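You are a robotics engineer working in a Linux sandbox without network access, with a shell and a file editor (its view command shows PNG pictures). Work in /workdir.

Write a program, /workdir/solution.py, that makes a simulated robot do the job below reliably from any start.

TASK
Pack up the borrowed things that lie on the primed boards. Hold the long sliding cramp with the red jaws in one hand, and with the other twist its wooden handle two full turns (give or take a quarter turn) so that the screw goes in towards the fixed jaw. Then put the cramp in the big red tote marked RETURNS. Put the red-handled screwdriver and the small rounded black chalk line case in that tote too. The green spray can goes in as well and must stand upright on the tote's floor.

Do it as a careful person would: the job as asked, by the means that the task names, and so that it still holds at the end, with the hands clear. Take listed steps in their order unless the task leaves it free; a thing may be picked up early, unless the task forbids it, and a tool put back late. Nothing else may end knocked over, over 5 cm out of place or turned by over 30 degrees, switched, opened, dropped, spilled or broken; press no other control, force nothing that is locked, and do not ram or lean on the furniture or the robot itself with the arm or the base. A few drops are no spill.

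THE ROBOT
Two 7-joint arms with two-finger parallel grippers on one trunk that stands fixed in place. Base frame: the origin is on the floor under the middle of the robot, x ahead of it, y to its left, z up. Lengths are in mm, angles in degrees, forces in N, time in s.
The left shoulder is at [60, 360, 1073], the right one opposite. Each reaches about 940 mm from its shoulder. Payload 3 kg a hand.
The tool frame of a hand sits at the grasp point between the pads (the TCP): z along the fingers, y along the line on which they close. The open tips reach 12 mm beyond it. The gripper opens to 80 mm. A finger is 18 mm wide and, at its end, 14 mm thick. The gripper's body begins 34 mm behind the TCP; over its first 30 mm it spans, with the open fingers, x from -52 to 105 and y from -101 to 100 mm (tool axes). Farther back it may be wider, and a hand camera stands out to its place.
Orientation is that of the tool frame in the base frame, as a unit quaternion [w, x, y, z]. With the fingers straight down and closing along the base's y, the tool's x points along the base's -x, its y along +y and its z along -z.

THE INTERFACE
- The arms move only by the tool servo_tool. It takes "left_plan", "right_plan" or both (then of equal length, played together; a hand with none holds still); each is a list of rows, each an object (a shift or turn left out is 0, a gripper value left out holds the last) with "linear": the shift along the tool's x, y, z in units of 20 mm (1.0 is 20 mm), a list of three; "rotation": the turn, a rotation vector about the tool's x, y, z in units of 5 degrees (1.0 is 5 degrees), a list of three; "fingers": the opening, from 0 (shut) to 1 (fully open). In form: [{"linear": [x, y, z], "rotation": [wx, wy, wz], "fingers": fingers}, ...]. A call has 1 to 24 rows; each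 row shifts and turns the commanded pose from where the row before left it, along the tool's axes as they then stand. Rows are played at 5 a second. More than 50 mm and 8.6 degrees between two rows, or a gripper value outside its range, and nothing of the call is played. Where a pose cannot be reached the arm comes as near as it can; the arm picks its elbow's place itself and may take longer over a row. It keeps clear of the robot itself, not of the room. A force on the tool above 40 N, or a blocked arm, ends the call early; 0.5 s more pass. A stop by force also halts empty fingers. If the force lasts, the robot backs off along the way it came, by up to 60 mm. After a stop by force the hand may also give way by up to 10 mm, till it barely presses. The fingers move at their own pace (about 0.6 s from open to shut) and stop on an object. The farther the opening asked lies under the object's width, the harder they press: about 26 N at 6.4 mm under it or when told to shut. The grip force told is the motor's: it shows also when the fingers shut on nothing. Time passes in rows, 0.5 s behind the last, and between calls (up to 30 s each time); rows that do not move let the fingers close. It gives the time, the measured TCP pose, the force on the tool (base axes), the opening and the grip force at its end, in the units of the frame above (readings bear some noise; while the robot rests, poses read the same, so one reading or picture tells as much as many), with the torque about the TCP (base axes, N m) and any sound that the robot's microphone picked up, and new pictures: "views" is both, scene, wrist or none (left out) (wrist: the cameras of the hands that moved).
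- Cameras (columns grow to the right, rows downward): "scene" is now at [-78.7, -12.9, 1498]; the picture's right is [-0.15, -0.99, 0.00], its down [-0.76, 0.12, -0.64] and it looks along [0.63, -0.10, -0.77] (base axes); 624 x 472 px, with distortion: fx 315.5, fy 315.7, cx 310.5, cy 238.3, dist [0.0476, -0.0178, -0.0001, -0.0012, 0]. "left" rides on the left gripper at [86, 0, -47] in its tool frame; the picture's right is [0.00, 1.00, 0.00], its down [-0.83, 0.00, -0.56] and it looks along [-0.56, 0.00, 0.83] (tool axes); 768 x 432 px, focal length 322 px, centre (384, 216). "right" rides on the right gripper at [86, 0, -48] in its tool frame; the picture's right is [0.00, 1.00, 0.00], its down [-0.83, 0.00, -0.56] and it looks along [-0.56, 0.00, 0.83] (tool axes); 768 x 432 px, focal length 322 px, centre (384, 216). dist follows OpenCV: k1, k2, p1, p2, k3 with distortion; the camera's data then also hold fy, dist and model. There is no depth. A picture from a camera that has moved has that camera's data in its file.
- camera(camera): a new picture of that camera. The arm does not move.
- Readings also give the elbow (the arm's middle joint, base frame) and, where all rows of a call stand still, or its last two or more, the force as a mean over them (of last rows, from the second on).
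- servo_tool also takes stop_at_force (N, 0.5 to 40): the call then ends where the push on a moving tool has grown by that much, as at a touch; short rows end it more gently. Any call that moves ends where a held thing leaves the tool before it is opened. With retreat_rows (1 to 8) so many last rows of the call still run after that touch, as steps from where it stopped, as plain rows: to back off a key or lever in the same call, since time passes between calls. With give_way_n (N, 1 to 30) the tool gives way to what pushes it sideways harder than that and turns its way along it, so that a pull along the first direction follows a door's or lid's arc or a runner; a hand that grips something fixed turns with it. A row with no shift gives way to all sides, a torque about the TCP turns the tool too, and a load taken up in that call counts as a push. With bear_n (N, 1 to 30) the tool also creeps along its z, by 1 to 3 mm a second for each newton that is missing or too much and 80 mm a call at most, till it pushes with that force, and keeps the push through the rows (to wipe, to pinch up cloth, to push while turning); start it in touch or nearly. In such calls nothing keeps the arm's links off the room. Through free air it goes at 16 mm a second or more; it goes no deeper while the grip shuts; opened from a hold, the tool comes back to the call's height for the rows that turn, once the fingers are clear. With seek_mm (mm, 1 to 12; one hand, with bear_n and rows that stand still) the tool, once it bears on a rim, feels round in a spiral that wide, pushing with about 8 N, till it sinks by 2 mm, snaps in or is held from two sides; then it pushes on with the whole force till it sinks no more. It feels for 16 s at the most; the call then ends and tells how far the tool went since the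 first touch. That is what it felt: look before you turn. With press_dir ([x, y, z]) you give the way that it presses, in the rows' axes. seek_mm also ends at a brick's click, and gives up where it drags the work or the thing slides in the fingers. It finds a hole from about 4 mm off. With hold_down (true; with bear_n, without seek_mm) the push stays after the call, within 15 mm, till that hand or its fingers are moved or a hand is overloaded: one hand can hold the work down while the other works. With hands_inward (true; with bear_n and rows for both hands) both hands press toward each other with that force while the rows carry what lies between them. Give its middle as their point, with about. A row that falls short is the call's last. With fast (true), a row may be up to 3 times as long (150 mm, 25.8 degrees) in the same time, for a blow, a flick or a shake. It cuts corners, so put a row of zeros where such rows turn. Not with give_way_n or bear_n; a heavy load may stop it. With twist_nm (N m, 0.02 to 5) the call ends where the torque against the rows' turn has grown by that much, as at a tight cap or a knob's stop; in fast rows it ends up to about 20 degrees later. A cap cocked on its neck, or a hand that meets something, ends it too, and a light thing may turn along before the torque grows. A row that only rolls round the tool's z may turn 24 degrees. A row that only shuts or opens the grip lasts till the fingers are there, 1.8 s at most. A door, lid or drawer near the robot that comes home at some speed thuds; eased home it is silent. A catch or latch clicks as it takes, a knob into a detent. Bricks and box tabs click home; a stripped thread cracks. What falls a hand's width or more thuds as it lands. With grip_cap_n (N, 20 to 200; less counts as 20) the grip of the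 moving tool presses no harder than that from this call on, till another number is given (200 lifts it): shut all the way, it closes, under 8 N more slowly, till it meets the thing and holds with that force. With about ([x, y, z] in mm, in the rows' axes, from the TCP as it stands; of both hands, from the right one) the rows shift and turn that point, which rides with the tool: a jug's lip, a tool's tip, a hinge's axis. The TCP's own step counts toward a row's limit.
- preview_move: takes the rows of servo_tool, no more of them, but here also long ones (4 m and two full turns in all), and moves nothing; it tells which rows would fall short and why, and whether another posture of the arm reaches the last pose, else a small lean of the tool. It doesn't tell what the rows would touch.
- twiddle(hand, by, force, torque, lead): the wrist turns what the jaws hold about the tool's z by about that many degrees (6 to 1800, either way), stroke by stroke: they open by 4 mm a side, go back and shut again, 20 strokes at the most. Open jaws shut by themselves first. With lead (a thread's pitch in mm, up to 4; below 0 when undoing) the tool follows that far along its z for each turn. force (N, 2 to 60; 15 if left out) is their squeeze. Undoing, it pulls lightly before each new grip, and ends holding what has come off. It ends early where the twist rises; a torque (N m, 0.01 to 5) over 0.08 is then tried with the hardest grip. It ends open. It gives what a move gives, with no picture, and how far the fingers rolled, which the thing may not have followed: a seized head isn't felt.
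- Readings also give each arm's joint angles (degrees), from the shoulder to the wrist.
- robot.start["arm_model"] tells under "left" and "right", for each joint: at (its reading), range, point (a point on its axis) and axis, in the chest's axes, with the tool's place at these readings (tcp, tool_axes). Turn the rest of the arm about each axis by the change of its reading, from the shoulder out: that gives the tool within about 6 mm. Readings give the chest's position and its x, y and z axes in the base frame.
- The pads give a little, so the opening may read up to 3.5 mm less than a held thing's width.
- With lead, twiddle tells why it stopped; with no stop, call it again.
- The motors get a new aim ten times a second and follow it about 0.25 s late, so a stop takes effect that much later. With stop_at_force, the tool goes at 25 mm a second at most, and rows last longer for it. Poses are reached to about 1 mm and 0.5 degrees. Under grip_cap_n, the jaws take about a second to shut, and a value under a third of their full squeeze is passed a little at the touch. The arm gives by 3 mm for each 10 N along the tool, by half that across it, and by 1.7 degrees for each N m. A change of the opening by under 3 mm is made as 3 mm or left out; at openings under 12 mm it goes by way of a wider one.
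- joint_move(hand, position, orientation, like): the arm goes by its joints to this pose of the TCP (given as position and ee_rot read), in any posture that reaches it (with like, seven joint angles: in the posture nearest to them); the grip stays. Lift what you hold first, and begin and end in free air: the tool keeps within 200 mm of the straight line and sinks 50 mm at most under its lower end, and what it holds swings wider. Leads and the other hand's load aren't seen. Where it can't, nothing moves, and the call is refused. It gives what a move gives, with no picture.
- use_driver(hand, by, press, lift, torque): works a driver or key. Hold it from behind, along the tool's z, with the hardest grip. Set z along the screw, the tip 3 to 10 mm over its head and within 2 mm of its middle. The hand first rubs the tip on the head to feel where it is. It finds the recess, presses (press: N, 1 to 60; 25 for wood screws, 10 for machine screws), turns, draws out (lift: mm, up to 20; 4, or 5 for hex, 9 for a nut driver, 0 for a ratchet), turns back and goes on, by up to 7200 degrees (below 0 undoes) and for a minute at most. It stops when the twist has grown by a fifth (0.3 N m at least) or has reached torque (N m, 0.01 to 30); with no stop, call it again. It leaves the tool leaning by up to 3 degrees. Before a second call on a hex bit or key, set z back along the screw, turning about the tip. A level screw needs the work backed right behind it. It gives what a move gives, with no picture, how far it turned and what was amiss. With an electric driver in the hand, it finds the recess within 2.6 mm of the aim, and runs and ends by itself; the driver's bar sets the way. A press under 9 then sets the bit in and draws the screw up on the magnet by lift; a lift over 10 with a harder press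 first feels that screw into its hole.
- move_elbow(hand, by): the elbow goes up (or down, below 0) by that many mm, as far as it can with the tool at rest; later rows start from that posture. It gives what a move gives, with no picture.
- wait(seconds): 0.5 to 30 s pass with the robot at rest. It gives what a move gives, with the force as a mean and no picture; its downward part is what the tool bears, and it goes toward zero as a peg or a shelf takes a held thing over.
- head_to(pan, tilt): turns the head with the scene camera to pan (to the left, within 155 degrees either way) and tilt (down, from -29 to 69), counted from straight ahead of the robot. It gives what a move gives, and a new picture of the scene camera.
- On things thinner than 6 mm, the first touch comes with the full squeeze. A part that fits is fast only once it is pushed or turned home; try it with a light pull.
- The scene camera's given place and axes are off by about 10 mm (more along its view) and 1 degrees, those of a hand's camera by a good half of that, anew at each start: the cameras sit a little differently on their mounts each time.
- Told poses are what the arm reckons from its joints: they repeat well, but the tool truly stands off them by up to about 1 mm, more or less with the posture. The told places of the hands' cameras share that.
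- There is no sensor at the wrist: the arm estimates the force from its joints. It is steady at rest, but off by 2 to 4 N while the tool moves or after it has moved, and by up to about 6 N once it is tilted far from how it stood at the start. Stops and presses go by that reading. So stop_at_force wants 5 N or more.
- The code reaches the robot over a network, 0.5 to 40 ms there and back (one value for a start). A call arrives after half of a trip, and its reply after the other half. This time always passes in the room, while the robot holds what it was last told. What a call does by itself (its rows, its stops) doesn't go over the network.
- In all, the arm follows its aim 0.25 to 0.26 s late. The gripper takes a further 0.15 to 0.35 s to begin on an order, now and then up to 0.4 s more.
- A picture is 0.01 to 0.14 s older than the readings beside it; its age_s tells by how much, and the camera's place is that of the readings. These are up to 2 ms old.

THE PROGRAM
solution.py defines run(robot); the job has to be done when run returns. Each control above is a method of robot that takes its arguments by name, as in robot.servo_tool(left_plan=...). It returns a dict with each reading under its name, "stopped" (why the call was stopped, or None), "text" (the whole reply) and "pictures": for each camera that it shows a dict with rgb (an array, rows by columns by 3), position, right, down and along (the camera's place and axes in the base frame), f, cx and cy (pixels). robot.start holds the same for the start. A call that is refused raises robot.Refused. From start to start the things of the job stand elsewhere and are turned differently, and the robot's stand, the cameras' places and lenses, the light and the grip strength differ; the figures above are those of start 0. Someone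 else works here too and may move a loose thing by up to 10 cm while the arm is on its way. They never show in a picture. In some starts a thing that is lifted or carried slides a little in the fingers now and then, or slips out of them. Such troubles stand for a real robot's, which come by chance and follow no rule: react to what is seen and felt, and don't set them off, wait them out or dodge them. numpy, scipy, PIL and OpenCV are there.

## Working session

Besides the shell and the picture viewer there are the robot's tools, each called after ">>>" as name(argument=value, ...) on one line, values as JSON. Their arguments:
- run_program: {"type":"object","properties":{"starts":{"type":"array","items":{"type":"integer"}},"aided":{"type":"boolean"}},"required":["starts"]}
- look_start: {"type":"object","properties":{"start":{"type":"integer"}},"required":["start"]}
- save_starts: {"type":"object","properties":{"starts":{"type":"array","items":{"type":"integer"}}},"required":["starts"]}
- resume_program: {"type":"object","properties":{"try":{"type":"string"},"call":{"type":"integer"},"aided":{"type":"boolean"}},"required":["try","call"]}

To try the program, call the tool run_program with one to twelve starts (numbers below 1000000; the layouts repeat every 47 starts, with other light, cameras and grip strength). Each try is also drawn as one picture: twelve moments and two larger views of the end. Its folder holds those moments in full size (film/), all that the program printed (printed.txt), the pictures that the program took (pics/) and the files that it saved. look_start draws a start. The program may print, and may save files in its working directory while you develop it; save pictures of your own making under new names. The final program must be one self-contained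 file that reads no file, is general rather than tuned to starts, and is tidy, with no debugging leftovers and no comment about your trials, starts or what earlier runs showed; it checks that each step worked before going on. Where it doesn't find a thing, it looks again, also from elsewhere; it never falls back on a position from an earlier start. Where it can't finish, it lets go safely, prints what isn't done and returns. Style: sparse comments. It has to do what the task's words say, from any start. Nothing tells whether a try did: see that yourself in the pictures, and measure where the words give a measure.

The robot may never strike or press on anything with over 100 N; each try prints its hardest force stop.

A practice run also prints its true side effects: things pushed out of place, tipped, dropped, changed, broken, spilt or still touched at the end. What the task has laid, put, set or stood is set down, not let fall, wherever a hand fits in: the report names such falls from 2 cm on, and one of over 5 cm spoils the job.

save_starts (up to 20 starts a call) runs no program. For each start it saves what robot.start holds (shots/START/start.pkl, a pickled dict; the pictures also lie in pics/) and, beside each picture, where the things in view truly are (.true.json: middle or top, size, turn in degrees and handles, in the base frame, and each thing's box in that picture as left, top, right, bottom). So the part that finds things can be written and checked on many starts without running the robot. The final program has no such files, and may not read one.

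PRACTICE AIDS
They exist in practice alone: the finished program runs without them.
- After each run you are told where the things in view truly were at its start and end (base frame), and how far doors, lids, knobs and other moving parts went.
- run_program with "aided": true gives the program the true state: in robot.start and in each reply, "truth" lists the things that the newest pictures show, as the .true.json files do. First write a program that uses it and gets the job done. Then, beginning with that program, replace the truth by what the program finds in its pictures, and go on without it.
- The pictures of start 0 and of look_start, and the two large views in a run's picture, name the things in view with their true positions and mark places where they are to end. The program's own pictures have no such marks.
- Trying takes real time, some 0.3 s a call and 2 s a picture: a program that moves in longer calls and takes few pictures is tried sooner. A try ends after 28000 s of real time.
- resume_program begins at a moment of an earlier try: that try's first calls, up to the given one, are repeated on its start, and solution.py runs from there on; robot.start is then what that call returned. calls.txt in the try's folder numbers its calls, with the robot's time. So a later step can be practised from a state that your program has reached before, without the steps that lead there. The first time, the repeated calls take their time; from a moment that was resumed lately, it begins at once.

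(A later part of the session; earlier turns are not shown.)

```bash
cd /workdir; wc -l src/* dev/*.py; cat mk.sh; cat src/a_geometry* src/b_things*
```

```text
   114 src/a_geometry.py
   216 src/b_things.py
   312 src/c_vision.py
   174 src/d_arm.py
   250 src/e_plan.py
   573 src/f_job.py
     1 dev/START.py
    49 dev/base0.py
     0 dev/brief.py
    15 dev/e1.py
    41 dev/e2.py
    22 dev/e3.py
     8 dev/e4.py
    35 dev/e5.py
    10 dev/h1.py
     9 dev/h2.py
    15 dev/h3.py
    11 dev/h4.py
    31 dev/kin.py
     3 dev/lay.py
     9 dev/lg.py
    13 dev/load.py
     2 dev/m1.py
    21 dev/m2.py
     8 dev/m3.py
    51 dev/mock.py
     8 dev/mont.py
    16 dev/p1.py
    20 dev/p2.py
    12 dev/p3.py
    10 dev/p4.py
     6 dev/p5.py
    12 dev/p6.py
    17 dev/p7.py
    11 dev/p8.py
    13 dev/p9.py
    24 dev/rect.py
    73 dev/shape.py
     5 dev/show.py
    62 dev/stub.py
     9 dev/sub.py
    13 dev/t1.py
     3 dev/t10.py
    51 dev/t2.py
    24 dev/t3.py
    16 dev/t4.py
    13 dev/t5.py
    17 dev/t6.py
    11 dev/t7.py
    15 dev/t8.py
    13 dev/t9.py
    12 dev/v1.py
    18 dev/v10.py
    17 dev/v11.py
    14 dev/v12.py
    12 dev/v13.py
    16 dev/v14.py
    11 dev/v15.py
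    10 dev/v2.py
    51 dev/v3.py
    11 dev/v4.py
    16 dev/v5.py
    17 dev/v6.py
    12 dev/v7.py
    20 dev/v8.py
    22 dev/v9.py
    53 dev/vis.py
    62 dev/wrap.py
    19 dev/x1.py
    26 dev/x2.py
    19 dev/x3.py
    51 dev/x4.py
    27 dev/x5.py
    14 dev/x6.py
  2997 total
#!/bin/sh
cd /workdir; cat src/[a-f]_*.py "$@" > solution.py; python -m py_compile solution.py && wc -l solution.py
"""Screw the cramp's handle in by two turns, then pack the borrowed things in the RETURNS tote.

Poses are 4x4 matrices in the base frame (mm, degrees); most helpers also take stacks of them.
"""
from collections import namedtuple
from contextlib import suppress
from functools import partial

import cv2
import numpy as np
from numpy.linalg import inv, norm
from scipy.spatial.transform import Rotation

X, Y, Z = np.eye(3)
DOWN = np.diag([-1.0, 1.0, -1.0, 1.0])
BOARD = 812.0
HANDS = ('right', 'left')
OTHER = {'left': 'right', 'right': 'left'}
rng = np.random.default_rng(0)


class Setback(Exception):
    """A step did not work out and has to be tried afresh."""


class Impasse(Setback):
    """No way was found to do a step."""


class Blocked(Impasse):
    """No hand gets at a thing where it lies."""


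# ---------------------------------------------------------------- geometry

def frame(axes, origin):
    pose = np.eye(4)
    pose[:3, :3], pose[:3, 3] = np.transpose(axes), origin
    return pose


def shift(x=0.0, y=0.0, z=0.0):
    offset = np.stack(np.broadcast_arrays(x, y, z), -1)
    pose = np.tile(np.eye(4), offset.shape[:-1] + (1, 1))
    pose[..., :3, 3] = offset
    return pose


def spin(vector):
    vector = np.asarray(vector, float)
    pose = np.tile(np.eye(4), vector.shape[:-1] + (1, 1))
    turned = Rotation.from_rotvec(vector.reshape(-1, 3), degrees=True).as_matrix()
    pose[..., :3, :3] = turned.reshape(vector.shape + (3,))
    return pose


def turn(axis, degrees):
    return spin(np.asarray(degrees, float)[..., None] * axis)


def rotation_of(pose):
    """Rotation vector in degrees."""
    r = pose[..., :3, :3]
    skew = (r - r.swapaxes(-1, -2))[..., [2, 0, 1], [1, 2, 0]] / 2
    sine = norm(skew, axis=-1, keepdims=True) + 1e-12
    cosine = (np.trace(r, axis1=-2, axis2=-1)[..., None] - 1) / 2
    return skew / sine * np.degrees(np.arctan2(sine, cosine))


def heading(pose):
    return np.degrees(np.arctan2(pose[1, 0], pose[0, 0]))


def carried(pose, points):
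    return points @ pose[..., :3, :3].swapaxes(-1, -2) + pose[..., None, :3, 3]


def carried_balls(pose, balls):
    centres = carried(pose, balls[:, :3])
    radii = np.broadcast_to(balls[:, 3:], centres.shape[:-1] + (1,))
    return np.concatenate([centres, radii], -1)


def grid(*axes):
    return [values.ravel() for values in np.meshgrid(*axes, indexing='ij')]


def box_gap(balls, boxes):
    """Least distance from a set of balls (x, y, z, radius) to boxes (pose, half sizes)."""
    least = np.full(balls.shape[:-1], 999.0)
    centres = balls[..., :3].reshape(-1, 3).T
    for pose, half in boxes:
        over = np.abs(pose[:3, :3].T @ (centres - pose[:3, 3:])) - np.reshape(half, (3, 1))
        distance = np.sqrt((over.clip(0) ** 2).sum(0)) + over.max(0).clip(max=0)
        least = np.minimum(least, distance.reshape(least.shape))
    return (least - balls[..., 3]).min(-1)


def turned_on_the_spot(poses, degrees):
    return poses @ spin(degrees[..., None] * poses[..., 2, :3])


def gap_from_above(balls, others):
    """Least distance that the balls keep from the others as they come straight down."""
    offset = balls[..., :, None, :3] - others[:, :3]
    offset[..., 2] = (offset[..., 2] - balls[..., :, None, 3]).clip(0)
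    return (norm(offset, axis=-1) - balls[..., :, None, 3] - others[:, 3]).min((-1, -2))


def ball_gap(a, b):
    square = ((a[..., :, None, :3] ** 2).sum(-1) + (b[..., None, :, :3] ** 2).sum(-1)
              - 2 * a[..., :3] @ b[..., :3].swapaxes(-1, -2))
    return (np.sqrt(square.clip(0)) - a[..., :, None, 3] - b[..., None, :, 3]).min((-1, -2))


# ---------------------------------------------------------------- the things

class Part:
    """A convex piece of one colour; core and ring hold a few points inside and around it."""

    def __init__(self, colour, points):
        self.colour, self.points = colour, points
        low, high = points.min(0), points.max(0)
        half = (high - low) / 2
        inset = np.minimum(half, np.where(half < 0.7 * half.max(), 20, 12))
        self.core = (low + high) / 2 + np.unique(np.stack(grid(*[(-1, 0, 1)] * 3), 1) * (half - inset), axis=0)
        around = np.delete(np.stack(grid((-1, 0, 1), (-1, 0, 1), [0]), 1), 4, 0)
        self.ring = (low + high) / 2 + around * (half + 12 + half[2] / 2) if half.min() < 50 else np.empty((0, 3))


def block(colour, xs, ys, zs):
    sides = [np.linspace(low, high, 2 + int((high - low) / 90)) for low, high in (xs, ys, zs)]
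    return Part(colour, np.stack(grid(*sides), 1))


def lathe(colour, profile, axis=0, centre=(0, 0, 0)):
    angle = np.radians(np.arange(0, 360, 15))
    rings = [np.c_[np.full(len(angle), at), r * np.cos(angle), r * np.sin(angle)] for at, r in profile]
    return Part(colour, np.roll(np.vstack(rings), axis, 1) + centre)


def pebble(colour, half, radius):
    up, around = np.radians(grid(np.arange(11.25, 90, 22.5), np.arange(11.25, 90, 22.5)))
    corner = np.subtract(half, radius) + radius * np.c_[
        np.cos(up) * np.cos(around), np.cos(up) * np.sin(around), np.sin(up)]
    signs = np.stack(grid((-1, 1), (-1, 1), (-1, 1)), 1)
    return Part(colour, (signs[:, None] * corner).reshape(-1, 3))


class Thing:
    """A rigid thing made of convex parts, its origin in its middle."""
    stances = [(np.eye(4), range(0, 360, 10))]  # how it may lie, and the headings to try
    spread = (7, 7, 2, 1, 1, 7)  # of a first guess: shifts, then turns
    tumbled = (8, 8, 8, 6, 6, 8)  # of a guess after it may have fallen
    seating = (5, 5, 0.5, 0.3, 0.3, 4)  # of a pose that lies flat on the boards
    pitches = (0,)  # at which it may be laid in the tote

    def __init__(self, name, parts):
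        self.name, self.parts = name, parts
        self.labels = [part for part in parts if part.colour == 'pale']  # too faint to measure by
        self.marked = [part for part in parts if part.colour and part not in self.labels]
        self.coloured = [part for part in self.marked if part.colour != 'steel']
        self.points = np.vstack([part.points for part in parts])
        self.height = -self.points[:, 2].min()
        self.pose, self.sunk = None, 0  # how much higher a hand has to come from, as for a thing in the tote
        self.shapes, balls = [], []
        for part in parts:
            low, high = part.points.min(0), part.points.max(0)
            middle, half = (low + high) / 2, (high - low) / 2
            self.shapes.append((shift(*middle), half))
            radius = np.sort(half)[1]
            reach = np.eye(3)[half.argmax()] * (half.max() - radius)
            count = 1 + int(np.ceil(2 * norm(reach) / max(radius, 10)))
            balls += [[*(middle + k * reach), radius] for k in np.linspace(-1, 1, count)]
        self.balls = np.array(balls)

    def boxes(self):
        return [(self.pose @ place, half) for place, half in self.shapes]

    def bottom(self):
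        return carried(self.pose, self.points)[:, 2].min()

    def ground(self, point):
        """The height of what it lies on, below a point of its own."""
        if abs(self.pose[2, 2]) < 0.99:
            return self.bottom()
        return carried(self.pose, np.array([[*point[:2], 0]]))[0, 2] - self.height

    def stance(self):
        """The stance nearest to how it is turned now, on a floor at height 0."""
        nearest = max((stance for stance, _ in self.stances), key=lambda stance: stance[2, :3] @ self.pose[2, :3])
        return shift(z=-carried(nearest, self.points)[:, 2].min()) @ nearest

    def seated(self):
        """The pose, laid flat on the boards."""
        stance = self.stance()
        return shift(*self.pose[:2, 3], BOARD) @ turn(Z, heading(self.pose @ inv(stance))) @ stance

    def distance(self, pose):
        """How far its coloured parts are from where they are at that pose."""
        points = np.vstack([part.core for part in self.coloured])
        return norm(carried(self.pose, points)[:, None] - carried(pose, points), axis=2).min(1).max()


class Cramp(Thing):
    """x runs from the fixed jaw to the handle, y from the screw to the bar."""
    stances = [(turn(X, over), range(0, 360, 3)) for over in (0, 180)]
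    spread = (7, 7, 2, 1, 2, 3)
    tumbled = (8, 8, 7, 6, 3, 3)
    seating = (5, 5, 1.5, 1, 2, 2)
    HOLD = (-36, 30)  # on the bar, beside the point of balance
    ENDS = ((-189.5, 160), (204, -210))  # along x: an end of the bare bar, and what stays down when that is lifted
    HANDLE = (148, -28, 0)
    PITCH = 2.0

    def __init__(self):
        axis = (0, -28, 0)
        self.handle = lathe('wood', [(91, 7), (140, 10.4), (163, 10.2), (170.5, 5.3)], centre=axis)
        super().__init__('cramp', [
            self.handle,
            block('red', (-210, -189.5), (-42, 42), (-10.3, 10.3)),
            block('red', (49.5, 71.5), (-42, 42), (-10.3, 10.3)),
            block('steel', (-190, 204), (21, 39), (-4, 4)),
            block(None, (204, 210.5), (18, 42), (-6, 6)),
            lathe(None, [(20, 8.5), (31, 8.5), (90, 5)], centre=axis)])

    def face(self):
        """1, or -1 when it is upside down."""
        return np.sign(self.pose[2, 2])

    def facing(self, poses):
        """The poses or, when it is upside down, their mirror images in the x-z plane."""
        return np.diag([1, self.face(), 1, 1]) @ poses @ np.diag([1, 1, self.face(), 1])

    def sites(self):
        """Where fingers may close: point, direction of closing, width, tilts, cost."""
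        return [((*self.HOLD, -4 * self.face()), Y, 18, (0, 10, 20, 28), 0)]

    def end_sites(self, end):
        return [((end - np.sign(end) * inset, 30, -2 * self.face()), Y, 18, tilts, 0)
                for inset, tilts in ((16, (0, 15)), (21, (30,)), (26, (42,)))]

    def screw_in(self, degrees):
        self.handle.points[:, 0] -= self.PITCH * degrees / 360

    def tipped(self, pivot, height):
        """The pose, tipped about the pivot until the middle of the bar is that high."""
        rise = max(height - carried(self.pose, np.array([[*self.HOLD, 0]]))[0, 2], 0)
        hinge = shift(pivot, 0, -self.height * self.face())
        return self.pose @ hinge @ turn(Y, self.face() * np.degrees(rise / (pivot - self.HOLD[0]))) @ inv(hinge)


class Screwdriver(Thing):
    """x runs from the handle to the tip."""
    pitches = (0, 0, 5, 9, 13)

    def __init__(self):
        super().__init__('screwdriver', [
            lathe('scarlet', [(-117, 6.6), (-107, 12.7), (-70, 12.6), (-18, 8.2)]),
            lathe('steel', [(-18, 2.5), (117, 2.5)])])

    def sites(self):
        return [((at, 0, 0), Y, 25, (0, 15, 30, 45), cost) for at, cost in ((-55, 0), (-68, 0.4))]


class ChalkLine(Thing):
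    stances = [(np.eye(4), range(0, 180, 20))]
    spread = (7, 7, 2, 1, 1, 15)
    tumbled = (8, 8, 8, 4, 4, 15)

    def __init__(self):
        super().__init__('chalk line', [pebble('black', (34.5, 19.3, 22.5), 14.6)])

    def sites(self):
        tilts = (0, 15, 30, 40, 50, 58)
        askew = [((0, 0, -6), turn(Z, by)[:3, 1], 40, tilts, abs(by) / 20) for by in (0, -15, 15)]
        return askew + [((0, 0, -6), X, 70, tilts, 1.2)]


class Can(Thing):
    stances = [(np.eye(4), [0]), (turn(Y, 90), range(0, 360, 15))]

    def __init__(self):
        super().__init__('spray can', [
            lathe('green', [(8.5, 27.8), (89.7, 26.5)], axis=2),
            lathe('pale', [(-90, 28), (8.5, 28)], axis=2)])

    def sites(self):
        if not self.upright():
            return [((0, 0, at), self.across(), 56, (0,), abs(at) / 20) for at in (-20, -8, 4, 16)]
        return [((0, 0, 90 - depth), turn(Z, by)[:3, 1], 56, tilts, 0) for by in range(0, 180, 15)
                for depth, tilts in ((29, (0,)), (22, (20,)), (19, (35,)), (17, (50, 65, 80)))]

    def across(self):
        return np.cross(self.pose[2, :3], Z)

    def upright(self):
        return self.pose[2, 2] > 0.9

    def standing_up(self):
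        """Poses that tip it up onto its foot, within the place where it lies."""
        level = np.cross(self.pose[:3, 2], Z)
        level /= norm(level)
        angles = np.linspace(0, np.degrees(np.arccos(self.pose[2, 2])), 7)
        poses = shift(*self.pose[:3, 3]) @ turn(level, angles) @ inv(shift(*self.pose[:3, 3])) @ self.pose
        return shift(z=self.bottom() - carried(poses, self.points)[..., 2].min(1)) @ poses


class Tote(Thing):
    stances = [(np.eye(4), range(0, 180, 15))]
    spread = tumbled = (14, 14, 1, 0.1, 0.1, 4)
    seating = (5, 5, 0.5, 0.1, 0.1, 1.5)
    INNER = np.array([176.0, 156.0])
    FLOOR, RIM = -96.0, 100.0

    def __init__(self):
        foot, rim = pebble(None, (179, 158.5, 9), 9).points, pebble(None, (182, 162, 9), 9).points
        corners = np.vstack([foot * (1, 1, 0) - 100 * Z, rim * (1, 1, 0) + 99 * Z])
        walls = block(None, (-176, 176), (-156, 156), (-99, 99)).points
        super().__init__('tote', [Part('brick', np.vstack([np.unique(corners, axis=0), walls]))])
        self.shapes = ([(shift(x=side * 179), (3, 162, 100)) for side in (-1, 1)]
                       + [(shift(y=side * 159), (182, 3, 100)) for side in (-1, 1)])

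    def holds(self, thing):
        points = carried(inv(self.pose) @ thing.pose, thing.points)
        return (np.abs(points[:, :2]) < self.INNER + 12).all() and points[:, 2].max() < self.RIM


PADS = [Part('black', np.array([[x, side * y, z] for x in (-6.5, 7.7) for y, z in (
    (39.3, -6.5), (48 + x / 10, -6.5), (39.3, 10.5), (50, 10.5))])) for side in (-1, 1)]
```

```bash
cd /workdir; cat src/c_vision*
```

```text
# ---------------------------------------------------------------- seeing

Edges = namedtuple('Edges', 'slopes misses found noise reach share')
Fit = namedtuple('Fit', 'poses covariance seen match')  # how many whole outlines showed, and what share matched
DRIFT = (2, 2, 0.4, 0.2, 0.2, 1.5)


def sample(image, pixels):
    return np.concatenate([cv2.remap(image, chunk, None, cv2.INTER_LINEAR, borderMode=cv2.BORDER_REPLICATE)
                           for chunk in np.array_split(pixels.astype(np.float32), 1 + len(pixels) // 30000)])


def hidden(eye, points, boxes, balls):
    """Which of the points lie behind a box or a ball."""
    rays, centres = points - eye, balls[:, :3] - eye
    along = rays @ centres.T
    square = (rays ** 2).sum(1)[:, None]
    nearest = (along / square).clip(0, 1)
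    covered = ((centres ** 2).sum(1) - 2 * nearest * along + nearest ** 2 * square < balls[:, 3] ** 2).any(1)
    for pose, half in boxes:
        origin, directions = (eye - pose[:3, 3]) @ pose[:3, :3], rays @ pose[:3, :3] + 1e-9
        low, high = (-origin - half) / directions, (half - origin) / directions
        covered |= np.minimum(low, high).max(1).clip(0) < np.maximum(low, high).min(1).clip(max=1)
    return covered


class Camera:
    """pose is how far the camera sits from where it is told to be; white is the boards' colour in it."""

    def __init__(self, name):
        self.name, self.pose, self.white = name, np.eye(4), None


class View:
    """A picture as maps that are about 1 on a part of each colour and 0 on the boards."""

    def __init__(self, camera, picture, robot_balls, fingers=None):
        self.camera, self.robot_balls, self.fingers = camera, robot_balls, fingers
        self.told = frame([picture['right'], picture['down'], picture['along']], picture['position'])
        self.focal, self.centre = picture['f'], np.array([picture['cx'], picture['cy']])
        rgb = np.asarray(picture['rgb'], np.float32)
        if picture.get('dist') is not None:
            lens, ideal = (np.array([[self.focal, 0, picture['cx']], [0, fy, picture['cy']], [0, 0, 1]])
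                           for fy in (picture['fy'], self.focal))
            rgb = cv2.undistort(rgb, lens, np.array(picture['dist']), None, ideal)
        self.rgb = cv2.GaussianBlur(rgb, (0, 0), 0.6) + 6
        self.size = np.array(rgb.shape[1::-1])
        if camera.white is None:
            x, y = grid(np.arange(400, 1000, 15), np.arange(-300, 700, 15))
            pixels, inside = self.project(np.c_[x, y, np.full(len(x), BOARD)])
            colours = sample(self.rgb, pixels[None, inside])[0]
            camera.white = np.median(colours[colours[:, 1] > 0.75 * np.percentile(colours[:, 1], 85)], 0)
        r, g, b = np.log(self.rgb / camera.white).transpose(2, 0, 1)
        yellow = g - b
        red = r - g - 0.65 * yellow  # the same in daylight and lamplight
        plain = (2 - np.abs(red) / 0.2).clip(0, 1)
        self.shades = {'brick': red / 0.4, 'red': red / 0.6, 'scarlet': red / 0.95, 'green': -red / 0.65,
                       'wood': plain * yellow / 0.42, 'black': plain * -g / 1.3, 'pale': (b - r) / 0.35}

    def eye(self):
        return self.told @ self.camera.pose

    def project(self, points, eye=None):
        """Pixels, and which of them are in the picture."""
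        local = carried(inv(self.eye() if eye is None else eye), points)
        pixels = self.focal * local[..., :2] / local[..., 2:].clip(1) + self.centre
        return pixels, (local[..., 2] > 25) & ((pixels > 3) & (pixels < self.size - 4)).all(-1)

    def contrast(self, part, poses, boxes):
        """For each pose, how much more of its colour is on the part than around it."""
        points, count = carried(poses, np.vstack([part.core, part.ring])), len(part.core)
        pixels, shown = self.project(points)
        shade = sample(self.shades[part.colour], pixels).clip(0, 1.2 if len(part.ring) else 0.8)
        around = (shade * shown)[:, count:].sum(1) / shown[:, count:].sum(1).clip(1)
        contrast = ((shade - around[:, None] - 0.2) * shown)[:, :count].mean(1)
        return contrast * ~hidden(self.eye()[:3, 3], points[:, count // 2], boxes, self.robot_balls)

    def blobs(self, part, height):
        """Places at that height where a patch of the part's colour and about its size is seen."""
        eye, places = self.eye(), []
        area = np.sort(np.ptp(part.points, axis=0))[1:].prod()
        for level in (0.45, 0.8):
            mask = cv2.morphologyEx((self.shades[part.colour] > level).view(np.uint8), cv2.MORPH_OPEN, np.ones((2, 2)))
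            _, _, stats, middles = cv2.connectedComponentsWithStats(mask, connectivity=4)
            rays = np.c_[(middles[1:] - self.centre) / self.focal, np.ones(len(middles) - 1)] @ eye[:3, :3].T
            depth = (height - eye[2, 3]) / rays[:, 2].clip(max=-1e-3)
            share = stats[1:, cv2.CC_STAT_AREA] * (depth / self.focal) ** 2 / area
            places.append((eye[:3, 3] + depth[:, None] * rays)[(depth > 0) & (share > 0.15) & (share < 3.5)])
        return np.vstack(places)

    def outline(self, part, pose, eye):
        """Points round the part's silhouette, with their outward directions in the picture."""
        corners = part.points[carried(inv(eye) @ pose, part.points)[:, 2] > 25]
        if len(corners) < 4:
            return np.empty((0, 3)), np.empty((0, 2))
        pixels = self.project(carried(pose, corners), eye)[0]
        hull = cv2.convexHull(pixels.astype(np.float32), returnPoints=False).ravel()
        after = np.roll(hull, -1)
        sides = pixels[after] - pixels[hull]
        lengths = norm(sides, axis=1) + 1e-6
        ends = np.cumsum(lengths)
        count = int(np.clip(ends[-1] / 3, 12, 90))
        at = (np.arange(count) + 0.5) * ends[-1] / count
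        i = np.searchsorted(ends, at)
        back = ((ends[i] - at) / lengths[i])[:, None]
        return back * corners[hull[i]] + (1 - back) * corners[after[i]], sides[i, ::-1] * (1, -1) / lengths[i, None]

    def steps(self, colour, pixels, normals, reach):
        """How far out from each pixel the colour ends, and whether it does."""
        offsets = np.arange(-int(2 * reach) - 4, int(2 * reach) + 5) / 2
        lines = pixels[:, None] + offsets[:, None] * normals[:, None]
        rgb = sample(self.rgb, lines)
        change = norm(rgb[:, 2:] - rgb[:, :-2], axis=2)
        if colour == 'steel':
            gate = 4 * change[:, 3:-3] / rgb[:, 4:-4].sum(2) ** 0.5 / 20
        else:
            shade = sample(self.shades[colour], lines)
            beyond = shade if colour == 'black' else np.maximum.accumulate(shade[:, ::-1], 1)[:, ::-1]
            gate = (shade[:, :-8] - beyond[:, 8:]).clip(0, 0.8) * (4 * shade[:, :-8] - 1).clip(0, 1)
        top = (gate * np.sqrt(change[:, 3:-3]) * np.exp(-(offsets[4:-4] / reach) ** 2 / 2)).argmax(1)
        rows, around = np.arange(len(top)), top[:, None] + np.arange(1, 6)
        weights = change[rows[:, None], around] ** 3 + 1e-6
        return (offsets[around + 1] * weights).sum(1) / weights.sum(1), gate[rows, top] > 0.25

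    def edges(self, part, pose, eye, boxes, covariance, narrowing):
        """Matches the silhouette to the picture; slopes are by shifts and turns of the part and of the camera."""
        points, normals = self.outline(part, pose, eye)
        whole = len(points)
        pixels, keep = self.project(carried(pose, points), eye)
        if boxes is not None and keep.any():
            keep &= ~hidden(eye[:3, 3], carried(pose, points), boxes, self.robot_balls)
        if keep.sum() < 4:
            return None
        points, normals, pixels = points[keep], normals[keep], pixels[keep]
        relative = inv(eye) @ pose
        local = carried(relative, points)
        scale = self.focal / local[:, 2:]
        slope = scale * np.c_[normals, -(normals * local[:, :2]).sum(1) / local[:, 2]]
        own = slope @ relative[:3, :3]
        slopes = np.hstack([own, np.radians(np.cross(points, own)), -slope, -np.radians(np.cross(local, slope))])
        doubt = np.sqrt(((slopes @ covariance) * slopes).sum(1).mean())
        reach = np.clip(2.5 * doubt * narrowing, max(2.0, 1.5 * np.median(scale)), 50)
        if part.colour == 'steel' and narrowing > 0.2:
            return None
        misses, found = self.steps(part.colour, pixels, normals, reach)
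        noise = np.hypot(0.4, 0.4 * scale[:, 0]) * max(1, len(points) / 10) ** 0.5
        return Edges(slopes, misses, found, noise * (3 if part.colour == 'steel' else 1), reach, len(points) / whole)


class Eyes:
    """Keeps the poses of the things and the cameras' mounts, with a Kalman filter over them all."""

    def __init__(self, rig, things):
        self.rig, self.things = rig, things
        self.cameras = {name: Camera(name) for name in ('scene', *HANDS)}
        self.slots = {body: np.arange(6) + 6 * i for i, body in enumerate([*self.cameras.values(), *things])}
        spread = np.ones(6 * len(self.slots))
        spread[:18] = 7, 7, 13, 0.8, 0.8, 0.8, *(4, 4, 7.5, 0.45, 0.45, 0.45) * 2
        self.covariance = np.diag(spread ** 2)

    def view(self, name):
        rig = self.rig
        rig.call('camera', camera=name)
        balls = []
        for hand in HANDS:
            fingers = finger_balls(rig.width(hand))
            balls.append(carried_balls(rig.tool(hand), fingers * (1, 1, 1, 1.25)) if hand == name
                         else rig.arms[hand].balls(rig.joints(hand), np.vstack([PALM, fingers])))
        fingers = rig.tool(name) if name in HANDS and rig.width(name) > 79 else None
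        return View(self.cameras[name], rig.state['pictures'][name], np.vstack(balls), fingers)

    def boxes(self, but):
        return [box for thing in self.things if thing is not but and thing.pose is not None for box in thing.boxes()]

    def doubting(self, thing, spread, afresh=True):
        """The covariance with this spread for the thing, instead of or on top of what it had."""
        covariance, slot = self.covariance.copy(), self.slots[thing]
        if afresh:
            covariance[slot] = covariance[:, slot] = 0
        covariance[slot, slot] += np.square(spread)
        return covariance

    def fit(self, views, guesses, covariance, pads=()):
        """Moves the guessed poses and the cameras until the silhouettes match; nothing is kept yet."""
        starts = {body: guesses.get(body, body.pose) for body in self.slots}
        boxes = {thing: self.boxes(thing) for thing in guesses}
        prior, state = inv(covariance), np.zeros(len(covariance))

        def pose_of(body):
            change = state[self.slots[body]]
            return starts[body] @ shift(*change[:3]) @ spin(change[3:])

        for narrowing in (1, 0.6, 0.35, 0.2, 0.1, 0):
            matches, poses = [], {thing: pose_of(thing) for thing in guesses}
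            seen, found = dict.fromkeys(guesses, 0.0), dict.fromkeys(guesses, 0.0)
            for view in views:
                eye, mount = view.told @ pose_of(view.camera), self.slots[view.camera]
                for thing in guesses:
                    slots = np.r_[self.slots[thing], mount]
                    for part in thing.marked:
                        edges = view.edges(part, poses[thing], eye, boxes[thing], covariance[np.ix_(slots, slots)], narrowing)
                        if edges:
                            matches.append((slots, edges))
                            share = edges.share / len(thing.marked)
                            seen[thing] += share
                            found[thing] += share * (edges.found & (np.abs(edges.misses) < 0.8 * edges.reach)).mean()
                for part in pads if view.fingers is not None else ():
                    spread = np.pad(covariance[np.ix_(mount, mount)], (6, 0))
                    edges = view.edges(part, view.fingers, eye, None, spread, narrowing)
                    if edges:
                        matches.append((mount, edges._replace(slopes=edges.slopes[:, 6:])))
            step = np.zeros_like(state)
            for strictness in (1, 2, 3):
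                information, pull = prior.copy(), -prior @ state
                for slots, edges in matches:
                    left = edges.misses - edges.slopes @ step[slots]
                    weights = edges.found / edges.noise ** 2 / (1 + (strictness * left / edges.reach) ** 2) ** 2
                    information[np.ix_(slots, slots)] += edges.slopes.T * weights @ edges.slopes
                    pull[slots] += edges.slopes.T * weights @ edges.misses
                step = np.linalg.solve(information, pull)
            state += step
        poses = {body: pose_of(body) for body in starts if starts[body] is not None}
        return Fit(poses, inv(information), seen, {thing: found[thing] / max(seen[thing], 0.1) for thing in seen})

    def keep(self, fit):
        self.covariance = fit.covariance
        for body, pose in fit.poses.items():
            body.pose = pose

    def guesses(self, thing, views, stance=0):
        """The likeliest poses of the thing in one of its stances, going by patches of its colours."""
        boxes, poses, (resting, yaws) = self.boxes(thing), [], thing.stances[stance]
        height = -carried(resting, thing.points)[:, 2].min()
        for part in thing.coloured:
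            middle = carried(resting, part.core).mean(0)
            places = np.vstack([view.blobs(part, BOARD + height + middle[2]) for view in views])
            places = places[(places[:, 0] > 120) & (places[:, 0] < 1200) & (np.abs(places[:, 1]) < 900)]
            places = places[np.unique(places // 8, axis=0, return_index=True)[1]]
            turns = turn(Z, yaws) @ shift(*-middle) @ resting
            poses += list((shift(*places.T)[:, None] @ turns).reshape(-1, 4, 4))
        wide = max(6, 0.1 * np.ptp(thing.points[:, 1]))
        for size in (0, 1.5, 0.7, 0.3):
            if not poses:
                break
            tries = np.array(poses)
            if size:
                x, y, yaw = rng.normal(size=(3, 60, 1)) * np.reshape((wide, wide, thing.spread[5]), (3, 1, 1)) * size
                tries = np.concatenate([tries, *(shift(x, y) @ turned_on_the_spot(tries, yaw))])
            merit = np.zeros(len(tries))
            for view in views:
                for part in thing.coloured + thing.labels:
                    merit += view.contrast(part, tries, boxes)
            merit[box_gap(carried_balls(tries, thing.balls), boxes) < -0.7 * thing.balls[:, 3].min()] = 0
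            poses, least = [], max(0.1, 0.4 * merit.max())
            while len(poses) < (4 if size == 0.3 else 8) and merit.max() > least:
                pose = tries[merit.argmax()]
                poses.append(pose)
                merit[(norm(tries[:, :3, 3] - pose[:3, 3], axis=1) < 25) & (tries[:, :3, 0] @ pose[:3, 0] > 0.9)] = 0
        return poses

    def search(self, thing, views, poses, spread):
        """The best fit from these poses, if any is convincing."""
        def merit(fit):
            labels = sum(view.contrast(part, fit.poses[thing][None], [])[0] for view in views for part in thing.labels)
            return fit.seen[thing] * (fit.match[thing] - 0.5) + labels / 4

        covariance = self.doubting(thing, spread)
        fits = [self.fit(views, {thing: pose}, covariance) for pose in poses if pose is not None]
        fits = [fit for fit in fits if fit.match[thing] > 0.62 and fit.seen[thing] > min(0.12 * len(views), 1)
                and carried(fit.poses[thing], thing.points)[:, 2].min() > BOARD - 50]
        return max(fits, key=merit, default=None)

    def locate(self, things, views, tumbled):
        """Searches for each of the things, then fits them and the cameras all together."""
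        before, last = self.covariance, {thing: thing.pose for thing in things}
        for thing in things:
            thing.pose = None
        self.keep(self.fit(views, {}, before, PADS))
        for thing in things:
            stances = range(len(thing.stances) if tumbled else 1)
            poses = [pose for stance in stances for pose in self.guesses(thing, views, stance)]
            fit = self.search(thing, views, [last[thing], *poses], thing.tumbled if tumbled else thing.spread)
            if fit:
                self.keep(fit)
        self.covariance, guesses = before, {}
        for thing in things:
            if thing.pose is not None:
                flat = not tumbled or abs(thing.pose[2, 2]) > 0.9 and thing.distance(thing.seated()) < 6
                guesses[thing] = thing.seated() if flat else thing.pose
                self.covariance = self.doubting(thing, thing.seating if flat else thing.tumbled)
        self.keep(self.fit(views, guesses, self.covariance, PADS))

    def follow(self, thing, views, spread=DRIFT, drops=(0,)):
        """Corrects the pose, or one lower by a drop, by about that spread; tells whether the thing was seen there."""
        covariance = self.doubting(thing, spread, afresh=False)
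        fits = {drop: self.fit(views, {thing: shift(z=-drop) @ thing.pose}, covariance) for drop in drops}
        fit = fits[max(drops, key=lambda drop: fits[drop].match[thing] - drop / 300)]
        if fit.match[thing] < 0.28:
            return False
        self.keep(fit)
        return True

    def has_moved(self, thing, views):
        here = self.fit(views, {thing: thing.pose}, self.doubting(thing, DRIFT, afresh=False))
        if here.seen[thing] < 0.3:
            return False
        if here.match[thing] > 0.7:
            return thing.distance(here.poses[thing]) > 25
        near = [pose for pose in self.guesses(thing, views) if norm(pose[:3, 3] - thing.pose[:3, 3]) < 140]
        there = self.search(thing, views, [thing.pose, *near], thing.spread)
        return bool(there) and there.match[thing] > here.match[thing] + 0.15 and thing.distance(there.poses[thing]) > 25
```

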